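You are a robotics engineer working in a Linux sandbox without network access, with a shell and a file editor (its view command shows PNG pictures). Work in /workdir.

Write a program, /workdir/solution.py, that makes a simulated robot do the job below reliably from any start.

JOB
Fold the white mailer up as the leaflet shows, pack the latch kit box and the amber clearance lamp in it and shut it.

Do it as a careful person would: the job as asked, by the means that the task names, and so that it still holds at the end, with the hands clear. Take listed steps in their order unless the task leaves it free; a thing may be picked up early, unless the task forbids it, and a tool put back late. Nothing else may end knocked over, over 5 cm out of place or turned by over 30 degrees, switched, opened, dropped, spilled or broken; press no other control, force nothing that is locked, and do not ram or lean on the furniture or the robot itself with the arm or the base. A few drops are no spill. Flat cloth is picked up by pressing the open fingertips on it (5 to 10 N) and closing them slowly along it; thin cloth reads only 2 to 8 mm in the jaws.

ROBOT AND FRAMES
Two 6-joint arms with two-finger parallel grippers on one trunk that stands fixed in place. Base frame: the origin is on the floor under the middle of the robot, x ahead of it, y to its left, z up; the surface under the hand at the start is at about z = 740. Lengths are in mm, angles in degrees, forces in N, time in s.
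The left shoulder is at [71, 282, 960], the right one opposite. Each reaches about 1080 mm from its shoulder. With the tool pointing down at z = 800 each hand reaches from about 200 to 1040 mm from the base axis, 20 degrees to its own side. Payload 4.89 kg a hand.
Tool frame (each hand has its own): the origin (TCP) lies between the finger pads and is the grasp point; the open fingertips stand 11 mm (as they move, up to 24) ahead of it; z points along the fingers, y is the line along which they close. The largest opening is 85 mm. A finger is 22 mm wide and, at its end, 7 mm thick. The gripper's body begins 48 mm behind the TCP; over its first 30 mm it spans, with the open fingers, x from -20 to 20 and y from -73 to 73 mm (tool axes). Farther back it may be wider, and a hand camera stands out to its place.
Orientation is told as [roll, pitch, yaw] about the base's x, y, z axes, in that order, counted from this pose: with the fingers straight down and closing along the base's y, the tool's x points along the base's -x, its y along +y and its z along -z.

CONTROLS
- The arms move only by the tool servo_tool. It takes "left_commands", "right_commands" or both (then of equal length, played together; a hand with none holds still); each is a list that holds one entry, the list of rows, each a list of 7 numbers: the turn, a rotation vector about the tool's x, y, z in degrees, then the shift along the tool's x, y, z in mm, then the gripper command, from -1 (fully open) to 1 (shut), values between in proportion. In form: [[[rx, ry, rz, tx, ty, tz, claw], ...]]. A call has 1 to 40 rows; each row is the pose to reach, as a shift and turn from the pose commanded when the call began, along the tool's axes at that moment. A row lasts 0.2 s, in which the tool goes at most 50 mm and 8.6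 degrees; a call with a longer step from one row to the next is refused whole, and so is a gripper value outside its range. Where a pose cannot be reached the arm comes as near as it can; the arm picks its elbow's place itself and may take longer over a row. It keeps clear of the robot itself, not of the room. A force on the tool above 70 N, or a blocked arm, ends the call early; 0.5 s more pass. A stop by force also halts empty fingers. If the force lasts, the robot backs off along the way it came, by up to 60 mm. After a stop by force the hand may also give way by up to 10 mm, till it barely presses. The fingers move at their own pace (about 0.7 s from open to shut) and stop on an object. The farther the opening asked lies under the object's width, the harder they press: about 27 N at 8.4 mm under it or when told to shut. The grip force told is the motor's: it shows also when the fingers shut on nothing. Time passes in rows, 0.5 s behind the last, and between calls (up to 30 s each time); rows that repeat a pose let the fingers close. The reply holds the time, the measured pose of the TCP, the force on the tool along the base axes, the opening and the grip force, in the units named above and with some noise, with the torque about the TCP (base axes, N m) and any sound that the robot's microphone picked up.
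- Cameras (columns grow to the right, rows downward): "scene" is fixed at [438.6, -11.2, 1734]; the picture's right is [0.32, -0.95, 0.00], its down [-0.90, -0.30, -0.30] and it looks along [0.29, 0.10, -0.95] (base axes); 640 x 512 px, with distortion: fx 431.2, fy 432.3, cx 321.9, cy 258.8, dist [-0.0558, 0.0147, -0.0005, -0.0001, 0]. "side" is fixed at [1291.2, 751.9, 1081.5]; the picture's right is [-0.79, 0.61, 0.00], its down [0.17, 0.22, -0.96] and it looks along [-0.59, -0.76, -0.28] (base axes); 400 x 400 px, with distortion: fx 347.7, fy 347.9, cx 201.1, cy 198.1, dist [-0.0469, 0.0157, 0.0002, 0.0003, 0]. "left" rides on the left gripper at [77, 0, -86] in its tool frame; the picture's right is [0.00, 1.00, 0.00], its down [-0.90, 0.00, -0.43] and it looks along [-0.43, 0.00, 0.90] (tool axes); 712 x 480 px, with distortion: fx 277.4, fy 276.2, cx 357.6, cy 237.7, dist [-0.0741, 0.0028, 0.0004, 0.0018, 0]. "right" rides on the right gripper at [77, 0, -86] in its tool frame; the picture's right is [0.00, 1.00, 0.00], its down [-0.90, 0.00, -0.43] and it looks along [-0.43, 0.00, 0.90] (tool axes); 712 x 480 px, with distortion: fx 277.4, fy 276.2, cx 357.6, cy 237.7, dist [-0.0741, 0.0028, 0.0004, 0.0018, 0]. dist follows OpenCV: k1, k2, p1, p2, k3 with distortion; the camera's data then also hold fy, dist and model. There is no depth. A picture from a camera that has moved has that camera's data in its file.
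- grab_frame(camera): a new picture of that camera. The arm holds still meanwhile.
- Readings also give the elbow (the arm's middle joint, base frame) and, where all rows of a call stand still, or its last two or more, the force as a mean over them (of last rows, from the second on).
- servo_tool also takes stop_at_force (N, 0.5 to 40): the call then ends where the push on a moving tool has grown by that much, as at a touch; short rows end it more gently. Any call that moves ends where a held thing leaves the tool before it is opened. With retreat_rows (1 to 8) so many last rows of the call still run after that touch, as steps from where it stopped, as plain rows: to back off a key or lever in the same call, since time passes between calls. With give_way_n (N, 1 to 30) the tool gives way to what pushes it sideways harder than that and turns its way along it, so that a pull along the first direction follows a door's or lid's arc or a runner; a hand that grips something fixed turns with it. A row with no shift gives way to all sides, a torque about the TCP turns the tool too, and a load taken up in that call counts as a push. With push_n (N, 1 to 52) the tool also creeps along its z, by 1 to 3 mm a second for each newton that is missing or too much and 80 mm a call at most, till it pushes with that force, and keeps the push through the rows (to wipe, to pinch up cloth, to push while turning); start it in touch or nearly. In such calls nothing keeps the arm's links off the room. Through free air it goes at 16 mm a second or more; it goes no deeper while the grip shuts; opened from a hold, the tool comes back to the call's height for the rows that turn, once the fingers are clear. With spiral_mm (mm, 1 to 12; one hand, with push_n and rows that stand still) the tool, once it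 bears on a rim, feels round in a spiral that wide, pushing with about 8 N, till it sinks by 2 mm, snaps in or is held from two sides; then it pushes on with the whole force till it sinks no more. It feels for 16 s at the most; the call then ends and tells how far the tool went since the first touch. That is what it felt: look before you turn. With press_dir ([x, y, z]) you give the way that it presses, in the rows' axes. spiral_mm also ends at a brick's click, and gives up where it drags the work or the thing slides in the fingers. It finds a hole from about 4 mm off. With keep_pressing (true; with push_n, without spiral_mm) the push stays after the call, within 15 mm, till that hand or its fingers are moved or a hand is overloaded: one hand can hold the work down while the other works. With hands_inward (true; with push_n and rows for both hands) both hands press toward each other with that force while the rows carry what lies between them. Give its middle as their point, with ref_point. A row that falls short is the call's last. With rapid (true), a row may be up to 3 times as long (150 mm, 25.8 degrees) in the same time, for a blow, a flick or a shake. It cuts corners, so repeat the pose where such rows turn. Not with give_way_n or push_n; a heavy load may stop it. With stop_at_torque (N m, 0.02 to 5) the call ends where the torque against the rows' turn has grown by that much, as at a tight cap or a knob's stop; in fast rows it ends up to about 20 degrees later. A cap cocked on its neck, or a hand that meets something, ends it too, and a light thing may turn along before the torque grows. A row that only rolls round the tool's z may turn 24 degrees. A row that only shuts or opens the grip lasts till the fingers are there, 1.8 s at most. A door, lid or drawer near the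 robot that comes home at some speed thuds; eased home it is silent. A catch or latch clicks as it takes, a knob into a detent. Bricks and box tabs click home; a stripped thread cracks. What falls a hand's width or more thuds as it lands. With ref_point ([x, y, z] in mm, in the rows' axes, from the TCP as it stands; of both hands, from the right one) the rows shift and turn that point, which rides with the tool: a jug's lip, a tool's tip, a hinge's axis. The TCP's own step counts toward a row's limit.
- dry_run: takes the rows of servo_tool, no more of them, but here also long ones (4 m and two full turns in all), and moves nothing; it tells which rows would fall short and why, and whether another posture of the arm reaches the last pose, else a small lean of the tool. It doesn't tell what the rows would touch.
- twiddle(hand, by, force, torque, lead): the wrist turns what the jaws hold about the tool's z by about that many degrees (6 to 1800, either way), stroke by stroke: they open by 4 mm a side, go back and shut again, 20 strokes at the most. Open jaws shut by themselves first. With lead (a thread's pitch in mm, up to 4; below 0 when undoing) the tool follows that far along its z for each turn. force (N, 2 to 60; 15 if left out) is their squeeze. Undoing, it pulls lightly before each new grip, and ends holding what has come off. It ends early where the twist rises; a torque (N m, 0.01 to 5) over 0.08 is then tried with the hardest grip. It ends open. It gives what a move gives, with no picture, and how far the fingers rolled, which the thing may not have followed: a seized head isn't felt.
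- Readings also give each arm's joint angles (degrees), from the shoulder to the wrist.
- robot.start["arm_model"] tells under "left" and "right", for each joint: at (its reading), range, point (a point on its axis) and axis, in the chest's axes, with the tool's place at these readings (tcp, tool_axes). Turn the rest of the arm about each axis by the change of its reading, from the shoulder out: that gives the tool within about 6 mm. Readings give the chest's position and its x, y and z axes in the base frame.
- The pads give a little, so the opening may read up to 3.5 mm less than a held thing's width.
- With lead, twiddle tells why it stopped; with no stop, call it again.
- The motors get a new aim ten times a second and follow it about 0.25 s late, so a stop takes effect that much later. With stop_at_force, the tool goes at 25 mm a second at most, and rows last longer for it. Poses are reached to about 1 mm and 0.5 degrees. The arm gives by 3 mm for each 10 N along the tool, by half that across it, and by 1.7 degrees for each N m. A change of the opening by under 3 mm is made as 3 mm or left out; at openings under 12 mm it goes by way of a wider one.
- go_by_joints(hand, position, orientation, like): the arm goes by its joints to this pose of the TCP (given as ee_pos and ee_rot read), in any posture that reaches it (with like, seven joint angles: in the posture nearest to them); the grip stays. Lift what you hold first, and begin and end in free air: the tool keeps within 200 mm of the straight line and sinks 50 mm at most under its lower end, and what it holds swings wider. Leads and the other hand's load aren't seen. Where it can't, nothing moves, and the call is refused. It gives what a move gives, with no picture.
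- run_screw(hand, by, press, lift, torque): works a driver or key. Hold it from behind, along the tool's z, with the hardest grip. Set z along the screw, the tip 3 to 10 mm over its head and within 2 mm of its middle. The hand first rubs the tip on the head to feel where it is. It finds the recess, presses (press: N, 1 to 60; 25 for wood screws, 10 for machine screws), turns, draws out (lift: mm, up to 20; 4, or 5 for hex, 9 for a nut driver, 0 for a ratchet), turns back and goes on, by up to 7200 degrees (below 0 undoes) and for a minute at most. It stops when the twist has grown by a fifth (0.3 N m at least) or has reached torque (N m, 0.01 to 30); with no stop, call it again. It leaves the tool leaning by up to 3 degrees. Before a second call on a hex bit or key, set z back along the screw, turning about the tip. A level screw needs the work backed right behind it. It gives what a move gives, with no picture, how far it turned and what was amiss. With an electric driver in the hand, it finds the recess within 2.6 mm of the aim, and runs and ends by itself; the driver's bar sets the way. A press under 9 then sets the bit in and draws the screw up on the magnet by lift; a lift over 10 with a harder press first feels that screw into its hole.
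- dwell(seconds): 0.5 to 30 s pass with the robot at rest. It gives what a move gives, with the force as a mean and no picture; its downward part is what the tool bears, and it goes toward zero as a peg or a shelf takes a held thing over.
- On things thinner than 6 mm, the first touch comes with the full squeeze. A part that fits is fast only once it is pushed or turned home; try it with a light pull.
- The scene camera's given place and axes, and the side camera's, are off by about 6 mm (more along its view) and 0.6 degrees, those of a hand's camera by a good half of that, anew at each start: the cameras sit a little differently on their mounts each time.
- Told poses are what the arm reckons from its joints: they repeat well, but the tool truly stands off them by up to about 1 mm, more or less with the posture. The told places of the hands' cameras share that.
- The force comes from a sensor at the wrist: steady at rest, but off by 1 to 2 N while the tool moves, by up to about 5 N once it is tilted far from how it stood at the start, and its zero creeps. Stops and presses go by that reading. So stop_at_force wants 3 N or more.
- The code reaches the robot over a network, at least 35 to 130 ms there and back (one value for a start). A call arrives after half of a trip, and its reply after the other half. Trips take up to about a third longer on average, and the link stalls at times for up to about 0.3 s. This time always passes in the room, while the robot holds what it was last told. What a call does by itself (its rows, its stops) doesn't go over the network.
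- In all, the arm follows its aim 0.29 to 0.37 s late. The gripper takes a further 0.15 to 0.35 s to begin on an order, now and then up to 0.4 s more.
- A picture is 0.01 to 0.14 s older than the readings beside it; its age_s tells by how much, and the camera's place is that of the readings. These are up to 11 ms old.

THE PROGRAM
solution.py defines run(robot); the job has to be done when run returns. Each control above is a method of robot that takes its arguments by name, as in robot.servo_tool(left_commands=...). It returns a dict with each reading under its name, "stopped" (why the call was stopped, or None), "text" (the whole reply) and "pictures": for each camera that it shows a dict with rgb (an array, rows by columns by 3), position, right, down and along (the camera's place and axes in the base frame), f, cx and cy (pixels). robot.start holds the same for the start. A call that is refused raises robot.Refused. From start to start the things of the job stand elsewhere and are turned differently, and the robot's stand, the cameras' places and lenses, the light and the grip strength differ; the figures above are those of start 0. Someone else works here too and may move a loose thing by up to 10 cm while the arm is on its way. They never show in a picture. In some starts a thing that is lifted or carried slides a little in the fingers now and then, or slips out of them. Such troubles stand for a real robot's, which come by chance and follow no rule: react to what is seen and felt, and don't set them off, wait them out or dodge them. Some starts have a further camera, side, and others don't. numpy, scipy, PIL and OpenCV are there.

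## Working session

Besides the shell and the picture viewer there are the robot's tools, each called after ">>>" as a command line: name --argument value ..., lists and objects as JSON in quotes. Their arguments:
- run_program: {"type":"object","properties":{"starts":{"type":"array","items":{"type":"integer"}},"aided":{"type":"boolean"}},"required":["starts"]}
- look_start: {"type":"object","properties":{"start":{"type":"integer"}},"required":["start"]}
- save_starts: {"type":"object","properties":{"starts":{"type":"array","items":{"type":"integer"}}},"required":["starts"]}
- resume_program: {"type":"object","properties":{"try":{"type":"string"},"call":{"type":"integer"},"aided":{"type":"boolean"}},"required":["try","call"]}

Start 0 reads:
clock: 0.0
left_ee_pos: [644.5, 334.0, 1021.1]
left_ee_rot: [0.0, 0.0, 0.0]
left_force: [0.0, 0.0, 0.0]
left_ft_torque: [0.0, 0.0, 0.0]
left_finger_gap: 85.3
left_grasp_force: 0.0
left_joint angles: [-4.7, 13.5, 0.0, 92.8, 106.3, 90.0, -4.8]
left_elbow: [158.9, 421.1, 1372.9]
right_ee_pos: [545.2, -130.0, 998.9]
right_ee_rot: [0.0, 0.0, 0.0]
right_force: [0.0, 0.0, 0.0]
right_ft_torque: [0.0, 0.0, 0.0]
right_finger_gap: 85.3
right_grasp_force: 0.0
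right_joint angles: [17.1, 11.1, 0.0, 99.2, 110.3, 90.0, 17.1]
right_elbow: [135.9, -389.0, 1376.8]
chest position: [0.2, -0.2, 960.1]
chest axes: [[1.0, -0.0002, 0.0], [0.0002, 1.0, 0.0], [0.0, 0.0, 1.0]]
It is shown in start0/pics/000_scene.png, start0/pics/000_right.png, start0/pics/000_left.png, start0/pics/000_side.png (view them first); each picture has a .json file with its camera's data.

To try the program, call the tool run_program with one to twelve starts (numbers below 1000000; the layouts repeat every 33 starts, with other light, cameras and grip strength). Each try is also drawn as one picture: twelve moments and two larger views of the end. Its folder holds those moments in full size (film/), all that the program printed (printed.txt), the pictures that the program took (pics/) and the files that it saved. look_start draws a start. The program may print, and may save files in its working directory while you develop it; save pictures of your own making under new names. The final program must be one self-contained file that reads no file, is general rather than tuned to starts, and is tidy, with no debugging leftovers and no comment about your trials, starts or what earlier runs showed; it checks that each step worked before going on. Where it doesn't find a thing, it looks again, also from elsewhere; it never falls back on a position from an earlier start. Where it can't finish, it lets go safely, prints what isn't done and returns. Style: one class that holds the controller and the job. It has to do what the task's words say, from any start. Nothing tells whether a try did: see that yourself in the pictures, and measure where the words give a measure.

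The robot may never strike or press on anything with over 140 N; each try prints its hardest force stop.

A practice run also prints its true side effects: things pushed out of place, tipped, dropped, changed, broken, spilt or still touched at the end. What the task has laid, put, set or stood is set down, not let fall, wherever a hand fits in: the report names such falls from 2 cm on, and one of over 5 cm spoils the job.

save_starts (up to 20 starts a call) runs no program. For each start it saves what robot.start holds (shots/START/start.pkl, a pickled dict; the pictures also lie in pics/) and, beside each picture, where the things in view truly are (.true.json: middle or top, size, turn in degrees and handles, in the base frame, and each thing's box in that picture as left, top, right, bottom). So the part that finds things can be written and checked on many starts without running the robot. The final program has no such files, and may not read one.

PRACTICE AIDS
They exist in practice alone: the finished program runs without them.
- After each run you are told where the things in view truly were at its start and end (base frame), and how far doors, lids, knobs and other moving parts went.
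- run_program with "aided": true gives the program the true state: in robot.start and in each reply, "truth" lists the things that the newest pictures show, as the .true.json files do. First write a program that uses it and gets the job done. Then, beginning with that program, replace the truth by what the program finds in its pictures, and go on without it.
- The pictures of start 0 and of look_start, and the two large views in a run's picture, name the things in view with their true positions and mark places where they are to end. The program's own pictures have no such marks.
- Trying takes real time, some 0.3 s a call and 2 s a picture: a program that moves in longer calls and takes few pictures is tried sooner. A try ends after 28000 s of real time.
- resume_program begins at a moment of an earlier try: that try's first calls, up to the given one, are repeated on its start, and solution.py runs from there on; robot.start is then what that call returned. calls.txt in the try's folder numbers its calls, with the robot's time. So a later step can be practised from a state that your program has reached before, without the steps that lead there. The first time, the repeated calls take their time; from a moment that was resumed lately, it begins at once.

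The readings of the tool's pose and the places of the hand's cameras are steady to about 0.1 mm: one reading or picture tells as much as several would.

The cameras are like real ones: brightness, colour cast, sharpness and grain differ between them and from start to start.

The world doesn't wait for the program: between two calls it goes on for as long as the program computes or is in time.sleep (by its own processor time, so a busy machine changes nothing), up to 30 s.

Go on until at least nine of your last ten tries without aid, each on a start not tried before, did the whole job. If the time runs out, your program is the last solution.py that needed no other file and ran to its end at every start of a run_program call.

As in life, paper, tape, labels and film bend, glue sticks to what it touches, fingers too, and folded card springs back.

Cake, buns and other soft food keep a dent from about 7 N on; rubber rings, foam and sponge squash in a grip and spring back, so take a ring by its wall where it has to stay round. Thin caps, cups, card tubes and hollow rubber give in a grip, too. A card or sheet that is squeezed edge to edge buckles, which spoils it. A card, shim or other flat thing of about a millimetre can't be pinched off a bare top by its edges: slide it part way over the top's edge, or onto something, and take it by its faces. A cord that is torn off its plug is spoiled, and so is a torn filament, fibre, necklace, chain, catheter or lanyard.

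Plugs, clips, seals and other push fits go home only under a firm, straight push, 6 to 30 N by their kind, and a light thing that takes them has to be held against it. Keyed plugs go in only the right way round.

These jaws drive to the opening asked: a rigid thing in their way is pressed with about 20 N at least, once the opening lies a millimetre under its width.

```bash
cd /workdir; ls -laR . | head -50; cat start0/pics/*.json; nproc; free -g; python3 -c "import cv2, numpy, scipy; print(cv2.__version__, numpy.__version__, scipy.__version__)"
```

```text
.:
total 16
drwxr-xr-x  4 agent agent 4096 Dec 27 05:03 .
drwxr-xr-x 22 root  root  4096 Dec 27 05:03 ..
drwxr-xr-x  2 agent agent 4096 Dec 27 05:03 pics
drwxr-xr-x  3 agent agent 4096 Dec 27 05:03 start0

./pics:
total 8
drwxr-xr-x 2 agent agent 4096 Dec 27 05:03 .
drwxr-xr-x 4 agent agent 4096 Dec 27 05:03 ..

./start0:
total 12
drwxr-xr-x 3 agent agent 4096 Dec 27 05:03 .
drwxr-xr-x 4 agent agent 4096 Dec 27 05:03 ..
drwxr-xr-x 2 agent agent 4096 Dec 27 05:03 pics

./start0/pics:
total 1608
drwxr-xr-x 2 agent agent   4096 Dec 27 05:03 .
drwxr-xr-x 3 agent agent   4096 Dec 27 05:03 ..
-rw-r--r-- 1 agent agent    272 Jan  1  1970 000_left.json
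-rw-r--r-- 1 agent agent 431382 Jan  1  1970 000_left.png
-rw-r--r-- 1 agent agent    269 Jan  1  1970 000_right.json
-rw-r--r-- 1 agent agent 446874 Jan  1  1970 000_right.png
-rw-r--r-- 1 agent agent    274 Jan  1  1970 000_scene.json
-rw-r--r-- 1 agent agent 476299 Jan  1  1970 000_scene.png
-rw-r--r-- 1 agent agent    275 Jan  1  1970 000_side.json
-rw-r--r-- 1 agent agent 256602 Jan  1  1970 000_side.png
{"position": [567.5, 333.6, 1107.0], "right": [0.0004, 1.0, -0.0003], "down": [0.9029, -0.0002, 0.4299], "along": [0.4299, -0.0005, -0.9029], "f": 277.4, "cx": 357.6, "cy": 237.7, "fy": 276.2, "dist": [-0.0741, 0.0028, 0.0004, 0.0018, 0], "model": "radial", "age_s": 0.05}{"position": [468.0, -129.9, 1085.1], "right": [0.0001, 1.0, 0.0005], "down": [0.9033, -0.0003, 0.429], "along": [0.429, 0.0004, -0.9033], "f": 277.4, "cx": 357.6, "cy": 237.7, "fy": 276.2, "dist": [-0.0741, 0.0028, 0.0004, 0.0018, 0], "model": "radial", "age_s": 0.05}{"position": [438.6, -11.2, 1734.0], "right": [0.3173, -0.9483, 0.0], "down": [-0.9039, -0.3025, -0.3025], "along": [0.2869, 0.096, -0.9531], "f": 431.2, "cx": 321.9, "cy": 258.8, "fy": 432.3, "dist": [-0.0558, 0.0147, -0.0005, -0.0001, 0], "model": "radial", "age_s": 0.05}{"position": [1291.2, 751.9, 1081.5], "right": [-0.7907, 0.6123, 0.0], "down": [0.1685, 0.2176, -0.9614], "along": [-0.5886, -0.7601, -0.2752], "f": 347.7, "cx": 201.1, "cy": 198.1, "fy": 347.9, "dist": [-0.0469, 0.0157, 0.0002, 0.0003, 0], "model": "radial", "age_s": 0.039}2
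               total        used        free      shared  buff/cache   available
Mem:               3           0           3           0           0           3
Swap:              0           0           0
4.12.0 2.3.5 1.16.1
```

View /workdir/start0/pics/000_scene.png

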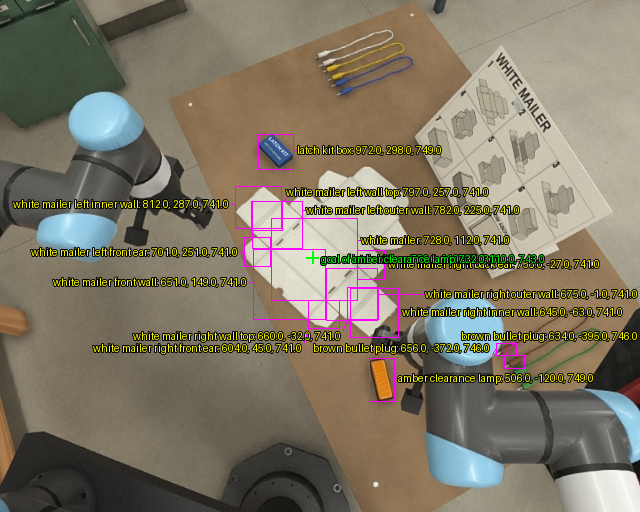

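View /workdir/start0/pics/000_right.png

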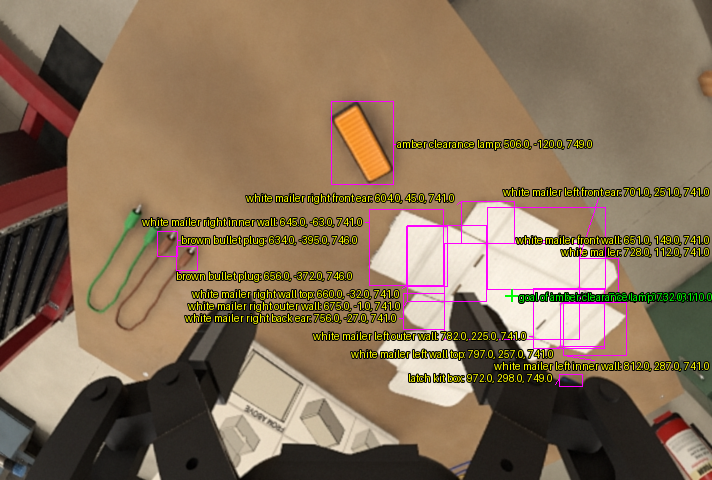

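View /workdir/start0/pics/000_left.png

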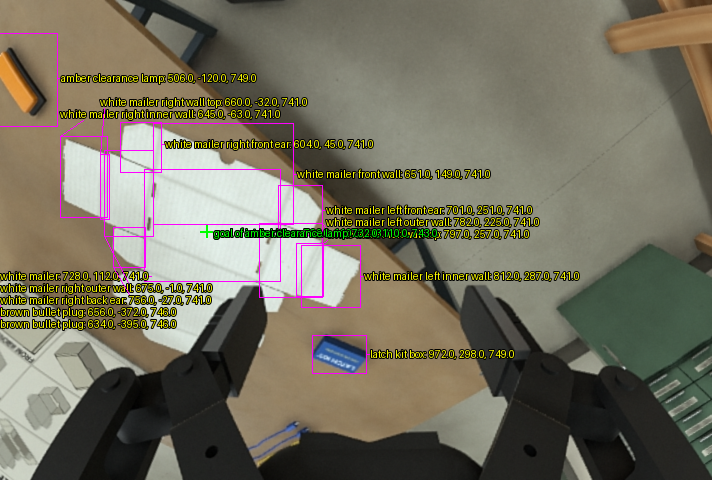

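View /workdir/start0/pics/000_side.png

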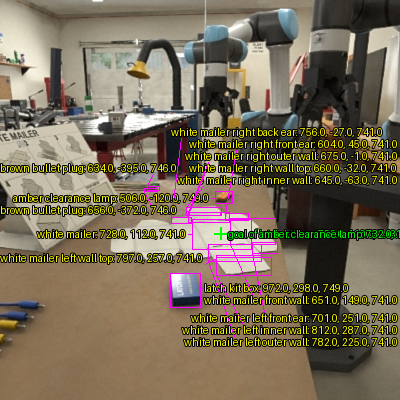

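>>> save_starts --starts '[0,1,2,3,4,5,6,7,8,9,10,11,12,13,14,15,16,17,18,19]'

```text
shots/0: start.pkl, pics/000_scene.true.json, pics/000_right.true.json, pics/000_left.true.json, pics/000_side.true.json
shots/1: start.pkl, pics/000_scene.true.json, pics/000_right.true.json, pics/000_left.true.json, pics/000_side.true.json
shots/2: start.pkl, pics/000_scene.true.json, pics/000_right.true.json, pics/000_left.true.json, pics/000_side.true.json
shots/3: start.pkl, pics/000_scene.true.json, pics/000_right.true.json, pics/000_left.true.json, pics/000_side.true.json
shots/4: start.pkl, pics/000_scene.true.json, pics/000_right.true.json, pics/000_left.true.json, pics/000_side.true.json
shots/5: start.pkl, pics/000_scene.true.json, pics/000_right.true.json, pics/000_left.true.json, pics/000_side.true.json
shots/6: start.pkl, pics/000_scene.true.json, pics/000_right.true.json, pics/000_left.true.json, pics/000_side.true.json
shots/7: start.pkl, pics/000_scene.true.json, pics/000_right.true.json, pics/000_left.true.json, pics/000_side.true.json
shots/8: start.pkl, pics/000_scene.true.json, pics/000_right.true.json, pics/000_left.true.json, pics/000_side.true.json
shots/9: start.pkl, pics/000_scene.true.json, pics/000_right.true.json, pics/000_left.true.json, pics/000_side.true.json
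shots/10: start.pkl, pics/000_scene.true.json, pics/000_right.true.json, pics/000_left.true.json, pics/000_side.true.json
shots/11: start.pkl, pics/000_scene.true.json, pics/000_right.true.json, pics/000_left.true.json, pics/000_side.true.json
shots/12: start.pkl, pics/000_scene.true.json, pics/000_right.true.json, pics/000_left.true.json, pics/000_side.true.json
shots/13: start.pkl, pics/000_scene.true.json, pics/000_right.true.json, pics/000_left.true.json, pics/000_side.true.json
shots/14: start.pkl, pics/000_scene.true.json, pics/000_right.true.json, pics/000_left.true.json, pics/000_side.true.json
shots/15: start.pkl, pics/000_scene.true.json, pics/000_right.true.json, pics/000_left.true.json, pics/000_side.true.json
shots/16: start.pkl, pics/000_scene.true.json, pics/000_right.true.json, pics/000_left.true.json, pics/000_side.true.json
shots/17: start.pkl, pics/000_scene.true.json, pics/000_right.true.json, pics/000_left.true.json, pics/000_side.true.json
shots/18: start.pkl, pics/000_scene.true.json, pics/000_right.true.json, pics/000_left.true.json, pics/000_side.true.json
shots/19: start.pkl, pics/000_scene.true.json, pics/000_right.true.json, pics/000_left.true.json, pics/000_side.true.json
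```

>>> save_starts --starts '[20,21,22,23,24,25,26,27,28,29,30,31,32]'

```text
shots/20: start.pkl, pics/000_scene.true.json, pics/000_right.true.json, pics/000_left.true.json, pics/000_side.true.json
shots/21: start.pkl, pics/000_scene.true.json, pics/000_right.true.json, pics/000_left.true.json, pics/000_side.true.json
shots/22: start.pkl, pics/000_scene.true.json, pics/000_right.true.json, pics/000_left.true.json, pics/000_side.true.json
shots/23: start.pkl, pics/000_scene.true.json, pics/000_right.true.json, pics/000_left.true.json, pics/000_side.true.json
shots/24: start.pkl, pics/000_scene.true.json, pics/000_right.true.json, pics/000_left.true.json, pics/000_side.true.json
shots/25: start.pkl, pics/000_scene.true.json, pics/000_right.true.json, pics/000_left.true.json, pics/000_side.true.json
shots/26: start.pkl, pics/000_scene.true.json, pics/000_right.true.json, pics/000_left.true.json, pics/000_side.true.json
shots/27: start.pkl, pics/000_scene.true.json, pics/000_right.true.json, pics/000_left.true.json, pics/000_side.true.json
shots/28: start.pkl, pics/000_scene.true.json, pics/000_right.true.json, pics/000_left.true.json, pics/000_side.true.json
shots/29: start.pkl, pics/000_scene.true.json, pics/000_right.true.json, pics/000_left.true.json, pics/000_side.true.json
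shots/30: start.pkl, pics/000_scene.true.json, pics/000_right.true.json, pics/000_left.true.json, pics/000_side.true.json
shots/31: start.pkl, pics/000_scene.true.json, pics/000_right.true.json, pics/000_left.true.json, pics/000_side.true.json
shots/32: start.pkl, pics/000_scene.true.json, pics/000_right.true.json, pics/000_left.true.json, pics/000_side.true.json
```

```bash
cd /workdir; ls -la shots/0 shots/0/pics; python3 -c "
import json
d=json.load(open('shots/0/pics/000_scene.true.json'))
for t in (d if isinstance(d,list) else d.items()): print(t)
import pickle
s=pickle.load(open('shots/0/start.pkl','rb'))
for k,v in s.items():
    if k!='pictures': print(k, v)
for k,v in s['pictures'].items(): print(k,{a:(b if a!='rgb' else b.shape) for a,b in v.items()})
"
```

```text
shots/0:
total 3452
drwxr-xr-x  3 agent agent    4096 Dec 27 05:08 .
drwxr-xr-x 35 agent agent    4096 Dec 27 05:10 ..
drwxr-xr-x  2 agent agent    4096 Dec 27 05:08 pics
-rw-r--r--  1 agent agent 3519011 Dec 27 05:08 start.pkl

shots/0/pics:
total 1556
drwxr-xr-x 2 agent agent   4096 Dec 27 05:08 .
drwxr-xr-x 3 agent agent   4096 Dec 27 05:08 ..
-rw-r--r-- 1 agent agent    272 Jan  1  1970 000_left.json
-rw-r--r-- 1 agent agent 416390 Jan  1  1970 000_left.png
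-rw-r--r-- 1 agent agent   3365 Jan  1  1970 000_left.true.json
-rw-r--r-- 1 agent agent    269 Jan  1  1970 000_right.json
-rw-r--r-- 1 agent agent 429665 Jan  1  1970 000_right.png
-rw-r--r-- 1 agent agent   3368 Jan  1  1970 000_right.true.json
-rw-r--r-- 1 agent agent    274 Jan  1  1970 000_scene.json
-rw-r--r-- 1 agent agent 465858 Jan  1  1970 000_scene.png
-rw-r--r-- 1 agent agent   3368 Jan  1  1970 000_scene.true.json
-rw-r--r-- 1 agent agent    275 Jan  1  1970 000_side.json
-rw-r--r-- 1 agent agent 237352 Jan  1  1970 000_side.png
-rw-r--r-- 1 agent agent   3368 Jan  1  1970 000_side.true.json
('time_s', 0.0)
('things', [{'name': 'white mailer', 'centre': [728.0, 112.0, 741.0], 'size': [186.0, 108.0, 3.0], 'yaw': -115.0, 'tilt': 0, 'foot_top_z': [740.0, 743.0], 'box': [271, 218, 357, 300]}, {'name': 'latch kit box', 'centre': [972.0, 298.0, 749.0], 'size': [85.0, 48.0, 18.0], 'yaw': -121.0, 'tilt': 0, 'foot_top_z': [740.0, 758.0], 'box': [258, 134, 293, 169]}, {'name': 'white mailer inside', 'top': [732.0, 110.0, 743.0], 'size': [142.0, 81.0], 'yaw': -115.0}, {'name': 'amber clearance lamp', 'centre': [506.0, -120.0, 749.0], 'size': [90.0, 36.0, 18.0], 'yaw': -150.0, 'tilt': 0, 'foot_top_z': [740.0, 758.0], 'box': [369, 358, 394, 401]}, {'name': 'white mailer right inner wall', 'centre': [645.0, -63.0, 741.0], 'handles': [[635.0, -84.0, 741.0]], 'moves': 'turns', 'axis': [-0.9, 0.43, 0.0], 'pivot': [658.0, -35.0, 741.0], 'now': 0.0, 'shut_open': [90.0, 0.0], 'box': [350, 288, 398, 337]}, {'name': 'white mailer left front ear', 'centre': [701.0, 251.0, 741.0], 'handles': [[712.0, 266.0, 741.0]], 'moves': 'turns', 'axis': [0.9, -0.43, 0.0], 'pivot': [689.0, 230.0, 741.0], 'now': -0.0, 'shut_open': [90.0, 0.0], 'box': [244, 237, 270, 266]}, {'name': 'white mailer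 right wall top', 'centre': [660.0, -32.0, 741.0], 'moves': 'turns', 'axis': [-0.9, 0.43, 0.0], 'pivot': [661.0, -29.0, 741.0], 'now': 0.0, 'shut_open': [90.0, 0.0], 'box': [347, 287, 378, 319]}, {'name': 'white mailer right outer wall', 'centre': [675.0, -1.0, 741.0], 'moves': 'turns', 'axis': [-0.9, 0.43, 0.0], 'pivot': [688.0, 28.0, 741.0], 'now': -0.0, 'shut_open': [90.0, 0.0], 'box': [326, 268, 377, 320]}, {'name': 'white mailer right front ear', 'centre': [604.0, 45.0, 741.0], 'handles': [[599.0, 27.0, 741.0]], 'moves': 'turns', 'axis': [-0.9, 0.43, 0.0], 'pivot': [612.0, 68.0, 741.0], 'now': -0.0, 'shut_open': [90.0, 0.0], 'box': [308, 300, 339, 328]}, {'name': 'white mailer left wall top', 'centre': [797.0, 257.0, 741.0], 'moves': 'turns', 'axis': [0.9, -0.43, 0.0], 'pivot': [795.0, 253.0, 741.0], 'now': 0.0, 'shut_open': [90.0, 0.0], 'box': [251, 201, 282, 230]}, {'name': 'white mailer left inner wall', 'centre': [812.0, 287.0, 741.0], 'handles': [[822.0, 308.0, 741.0]], 'moves': 'turns', 'axis': [0.9, -0.43, 0.0], 'pivot': [798.0, 259.0, 741.0], 'now': 0.0, 'shut_open': [90.0, 0.0], 'box': [235, 186, 281, 228]}, {'name': 'white mailer left outer wall', 'centre': [782.0, 225.0, 741.0], 'moves': 'turns', 'axis': [0.9, -0.43, 0.0], 'pivot': [768.0, 196.0, 741.0], 'now': -0.0, 'shut_open': [90.0, 0.0], 'box': [252, 201, 302, 248]}, {'name': 'white mailer front wall', 'centre': [651.0, 149.0, 741.0], 'moves': 'turns', 'axis': [0.43, 0.9, 0.0], 'pivot': [680.0, 135.0, 741.0], 'now': 0.0, 'shut_open': [90.0, 0.0], 'box': [253, 249, 325, 319]}, {'name': 'white mailer right back ear', 'centre': [756.0, -27.0, 741.0], 'handles': [[744.0, -41.0, 741.0]], 'moves': 'turns', 'axis': [-0.9, 0.43, 0.0], 'pivot': [768.0, -6.0, 741.0], 'now': 0.0, 'shut_open': [90.0, 0.0], 'box':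 [357, 250, 384, 279]}, {'name': 'brown bullet plug', 'centre': [656.0, -372.0, 746.0], 'size': [13.0, 13.0, 52.0], 'yaw': 45.0, 'tilt': 90, 'foot_top_z': [740.0, 753.0], 'box': [496, 343, 516, 355]}, {'name': 'brown bullet plug', 'centre': [634.0, -395.0, 746.0], 'size': [13.0, 13.0, 52.0], 'yaw': 45.0, 'tilt': 90, 'foot_top_z': [740.0, 753.0], 'box': [504, 355, 524, 368]}])
stopped None
text clock: 0.0
left_ee_pos: [644.5, 334.0, 1021.1]
left_ee_rot: [0.0, 0.0, 0.0]
left_force: [0.0, 0.0, 0.0]
left_ft_torque: [0.0, 0.0, 0.0]
left_finger_gap: 85.3
left_grasp_force: 0.0
left_joint angles: [-4.7, 13.5, 0.0, 92.8, 106.3, 90.0, -4.8]
left_elbow: [158.9, 421.1, 1372.9]
right_ee_pos: [545.2, -130.0, 998.9]
right_ee_rot: [0.0, 0.0, 0.0]
right_force: [0.0, 0.0, 0.0]
right_ft_torque: [0.0, 0.0, 0.0]
right_finger_gap: 85.3
right_grasp_force: 0.0
right_joint angles: [17.1, 11.1, 0.0, 99.2, 110.3, 90.0, 17.1]
right_elbow: [135.9, -389.0, 1376.8]
chest position: [0.2, -0.2, 960.1]
chest axes: [[1.0, -0.0002, 0.0], [0.0002, 1.0, 0.0], [0.0, 0.0, 1.0]]
clock 0.0
left_ee_pos [644.5, 334.0, 1021.1]
left_ee_rot [0.0, 0.0, 0.0]
left_force [0.0, 0.0, 0.0]
left_ft_torque [0.0, 0.0, 0.0]
left_finger_gap 85.3
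left_grasp_force 0.0
left_joint angles [-4.7, 13.5, 0.0, 92.8, 106.3, 90.0, -4.8]
left_elbow [158.9, 421.1, 1372.9]
right_ee_pos [545.2, -130.0, 998.9]
right_ee_rot [0.0, 0.0, 0.0]
right_force [0.0, 0.0, 0.0]
right_ft_torque [0.0, 0.0, 0.0]
right_finger_gap 85.3
right_grasp_force 0.0
right_joint angles [17.1, 11.1, 0.0, 99.2, 110.3, 90.0, 17.1]
right_elbow [135.9, -389.0, 1376.8]
chest position [0.2, -0.2, 960.1]
chest axes [[1.0, -0.0002, 0.0], [0.0002, 1.0, 0.0], [0.0, 0.0, 1.0]]
arm_model {'left': {'at': [-4.75, 13.49, 0.0, 92.81, 106.32, 89.99, -4.75], 'range': [[-170.0, 170.0], [-95.0, 112.0], [0.0, 0.0], [2.0, 164.0], [-66.0, 273.0], [-170.0, 170.0], [-175.0, 175.0]], 'point': [[60.0, 420.0, 0.0], [71.4, 282.5, 0.0], [71.4, 282.5, 0.0], [159.4, 421.2, 413.3], [534.3, 452.4, 303.3], [544.8, 325.8, 303.3], [644.5, 334.0, 203.3]], 'axis': [[0.0, 0.0, -1.0], [-0.0827, 0.9966, 0.0], [0.0, 0.0, 0.0], [-0.0827, 0.9966, 0.0], [0.0827, -0.9966, 0.0], [0.9966, 0.0827, 0.0003], [-0.0003, 0.0001, 1.0]], 'slides': [False, False, False, False, False, False, False], 'tcp': [644.6, 334.0, 61.2], 'tool_axes': [[-1.0, 0.0001, -0.0003], [0.0001, 1.0, -0.0001], [0.0003, -0.0001, -1.0]]}, 'right': {'at': [17.14, 11.07, 0.0, 99.24, 110.29, 89.95, 17.13], 'range': [[-170.0, 170.0], [-95.0, 112.0], [0.0, 0.0], [2.0, 164.0], [-66.0, 273.0], [-170.0, 170.0], [-175.0, 175.0]], 'point': [[60.0, -420.0, 0.0], [19.3, -288.1, 0.0], [19.3, -288.1, 0.0], [135.9, -389.3, 417.1], [487.2, -280.9, 281.0], [449.8, -159.6, 281.0], [545.3, -130.0, 181.0]], 'axis': [[0.0, 0.0, 1.0], [-0.2947, 0.9556, 0.0], [0.0, 0.0, 0.0], [-0.2947, 0.9556, 0.0], [0.2947, -0.9556, 0.0], [-0.9556, -0.2947, 0.0004], [-0.0006, 0.0007, -1.0]], 'slides': [False, False, False, False, False, False, False], 'tcp': [545.2, -129.9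, 39.0], 'tool_axes': [[-1.0, -0.0002, 0.0006], [-0.0002, 1.0, 0.0007], [-0.0006, 0.0007, -1.0]]}}
scene {'position': array([ 438.6,  -11.2, 1734. ]), 'right': array([ 0.3173, -0.9483,  0.    ]), 'down': array([-0.9039, -0.3025, -0.3025]), 'along': array([ 0.2869,  0.096 , -0.9531]), 'f': 431.2, 'cx': 321.9, 'cy': 258.8, 'fy': 432.3, 'dist': array([-0.0558,  0.0147, -0.0005, -0.0001,  0.    ]), 'model': 'radial', 'age_s': 0.05, 'rgb': (512, 640, 3)}
right {'position': array([ 468. , -129.9, 1085.1]), 'right': array([1.e-04, 1.e+00, 5.e-04]), 'down': array([ 9.033e-01, -3.000e-04,  4.290e-01]), 'along': array([ 4.290e-01,  4.000e-04, -9.033e-01]), 'f': 277.4, 'cx': 357.6, 'cy': 237.7, 'fy': 276.2, 'dist': array([-0.0741,  0.0028,  0.0004,  0.0018,  0.    ]), 'model': 'radial', 'age_s': 0.05, 'rgb': (480, 712, 3)}
left {'position': array([ 567.5,  333.6, 1107. ]), 'right': array([ 4.e-04,  1.e+00, -3.e-04]), 'down': array([ 9.029e-01, -2.000e-04,  4.299e-01]), 'along': array([ 4.299e-01, -5.000e-04, -9.029e-01]), 'f': 277.4, 'cx': 357.6, 'cy': 237.7, 'fy': 276.2, 'dist': array([-0.0741,  0.0028,  0.0004,  0.0018,  0.    ]), 'model': 'radial', 'age_s': 0.05, 'rgb': (480, 712, 3)}
side {'position': array([1291.2,  751.9, 1081.5]), 'right': array([-0.7907,  0.6123,  0.    ]), 'down': array([ 0.1685,  0.2176, -0.9614]), 'along': array([-0.5886, -0.7601, -0.2752]), 'f': 347.7, 'cx': 201.1, 'cy': 198.1, 'fy': 347.9, 'dist': array([-0.0469,  0.0157,  0.0002,  0.0003,  0.    ]), 'model': 'radial', 'age_s': 0.039, 'rgb': (400, 400, 3)}
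```

```bash
cd /workdir; mkdir -p v; python3 -c "
import cv2,numpy as np
for k in range(3):
    ims=[cv2.imread(f'shots/{i}/pics/000_scene.png') for i in range(k*12,min(33,k*12+12))]
    ims=[cv2.resize(i,(500,400),interpolation=cv2.INTER_AREA) for i in ims]
    for j,i in enumerate(ims): cv2.putText(i,str(k*12+j),(5,25),0,1,(0,0,255),2)
    while len(ims)<12: ims.append(ims[0]*0)
    cv2.imwrite(f'v/all{k}.png',np.vstack([np.hstack(ims[r*4:r*4+4]) for r in range(3)]))
im=cv2.imread('shots/0/pics/000_scene.png')
cv2.imwrite('v/a.png',cv2.resize(im[30:400,200:640],None,fx=3,fy=3,interpolation=cv2.INTER_CUBIC))
"
```

```text
(no output)
```

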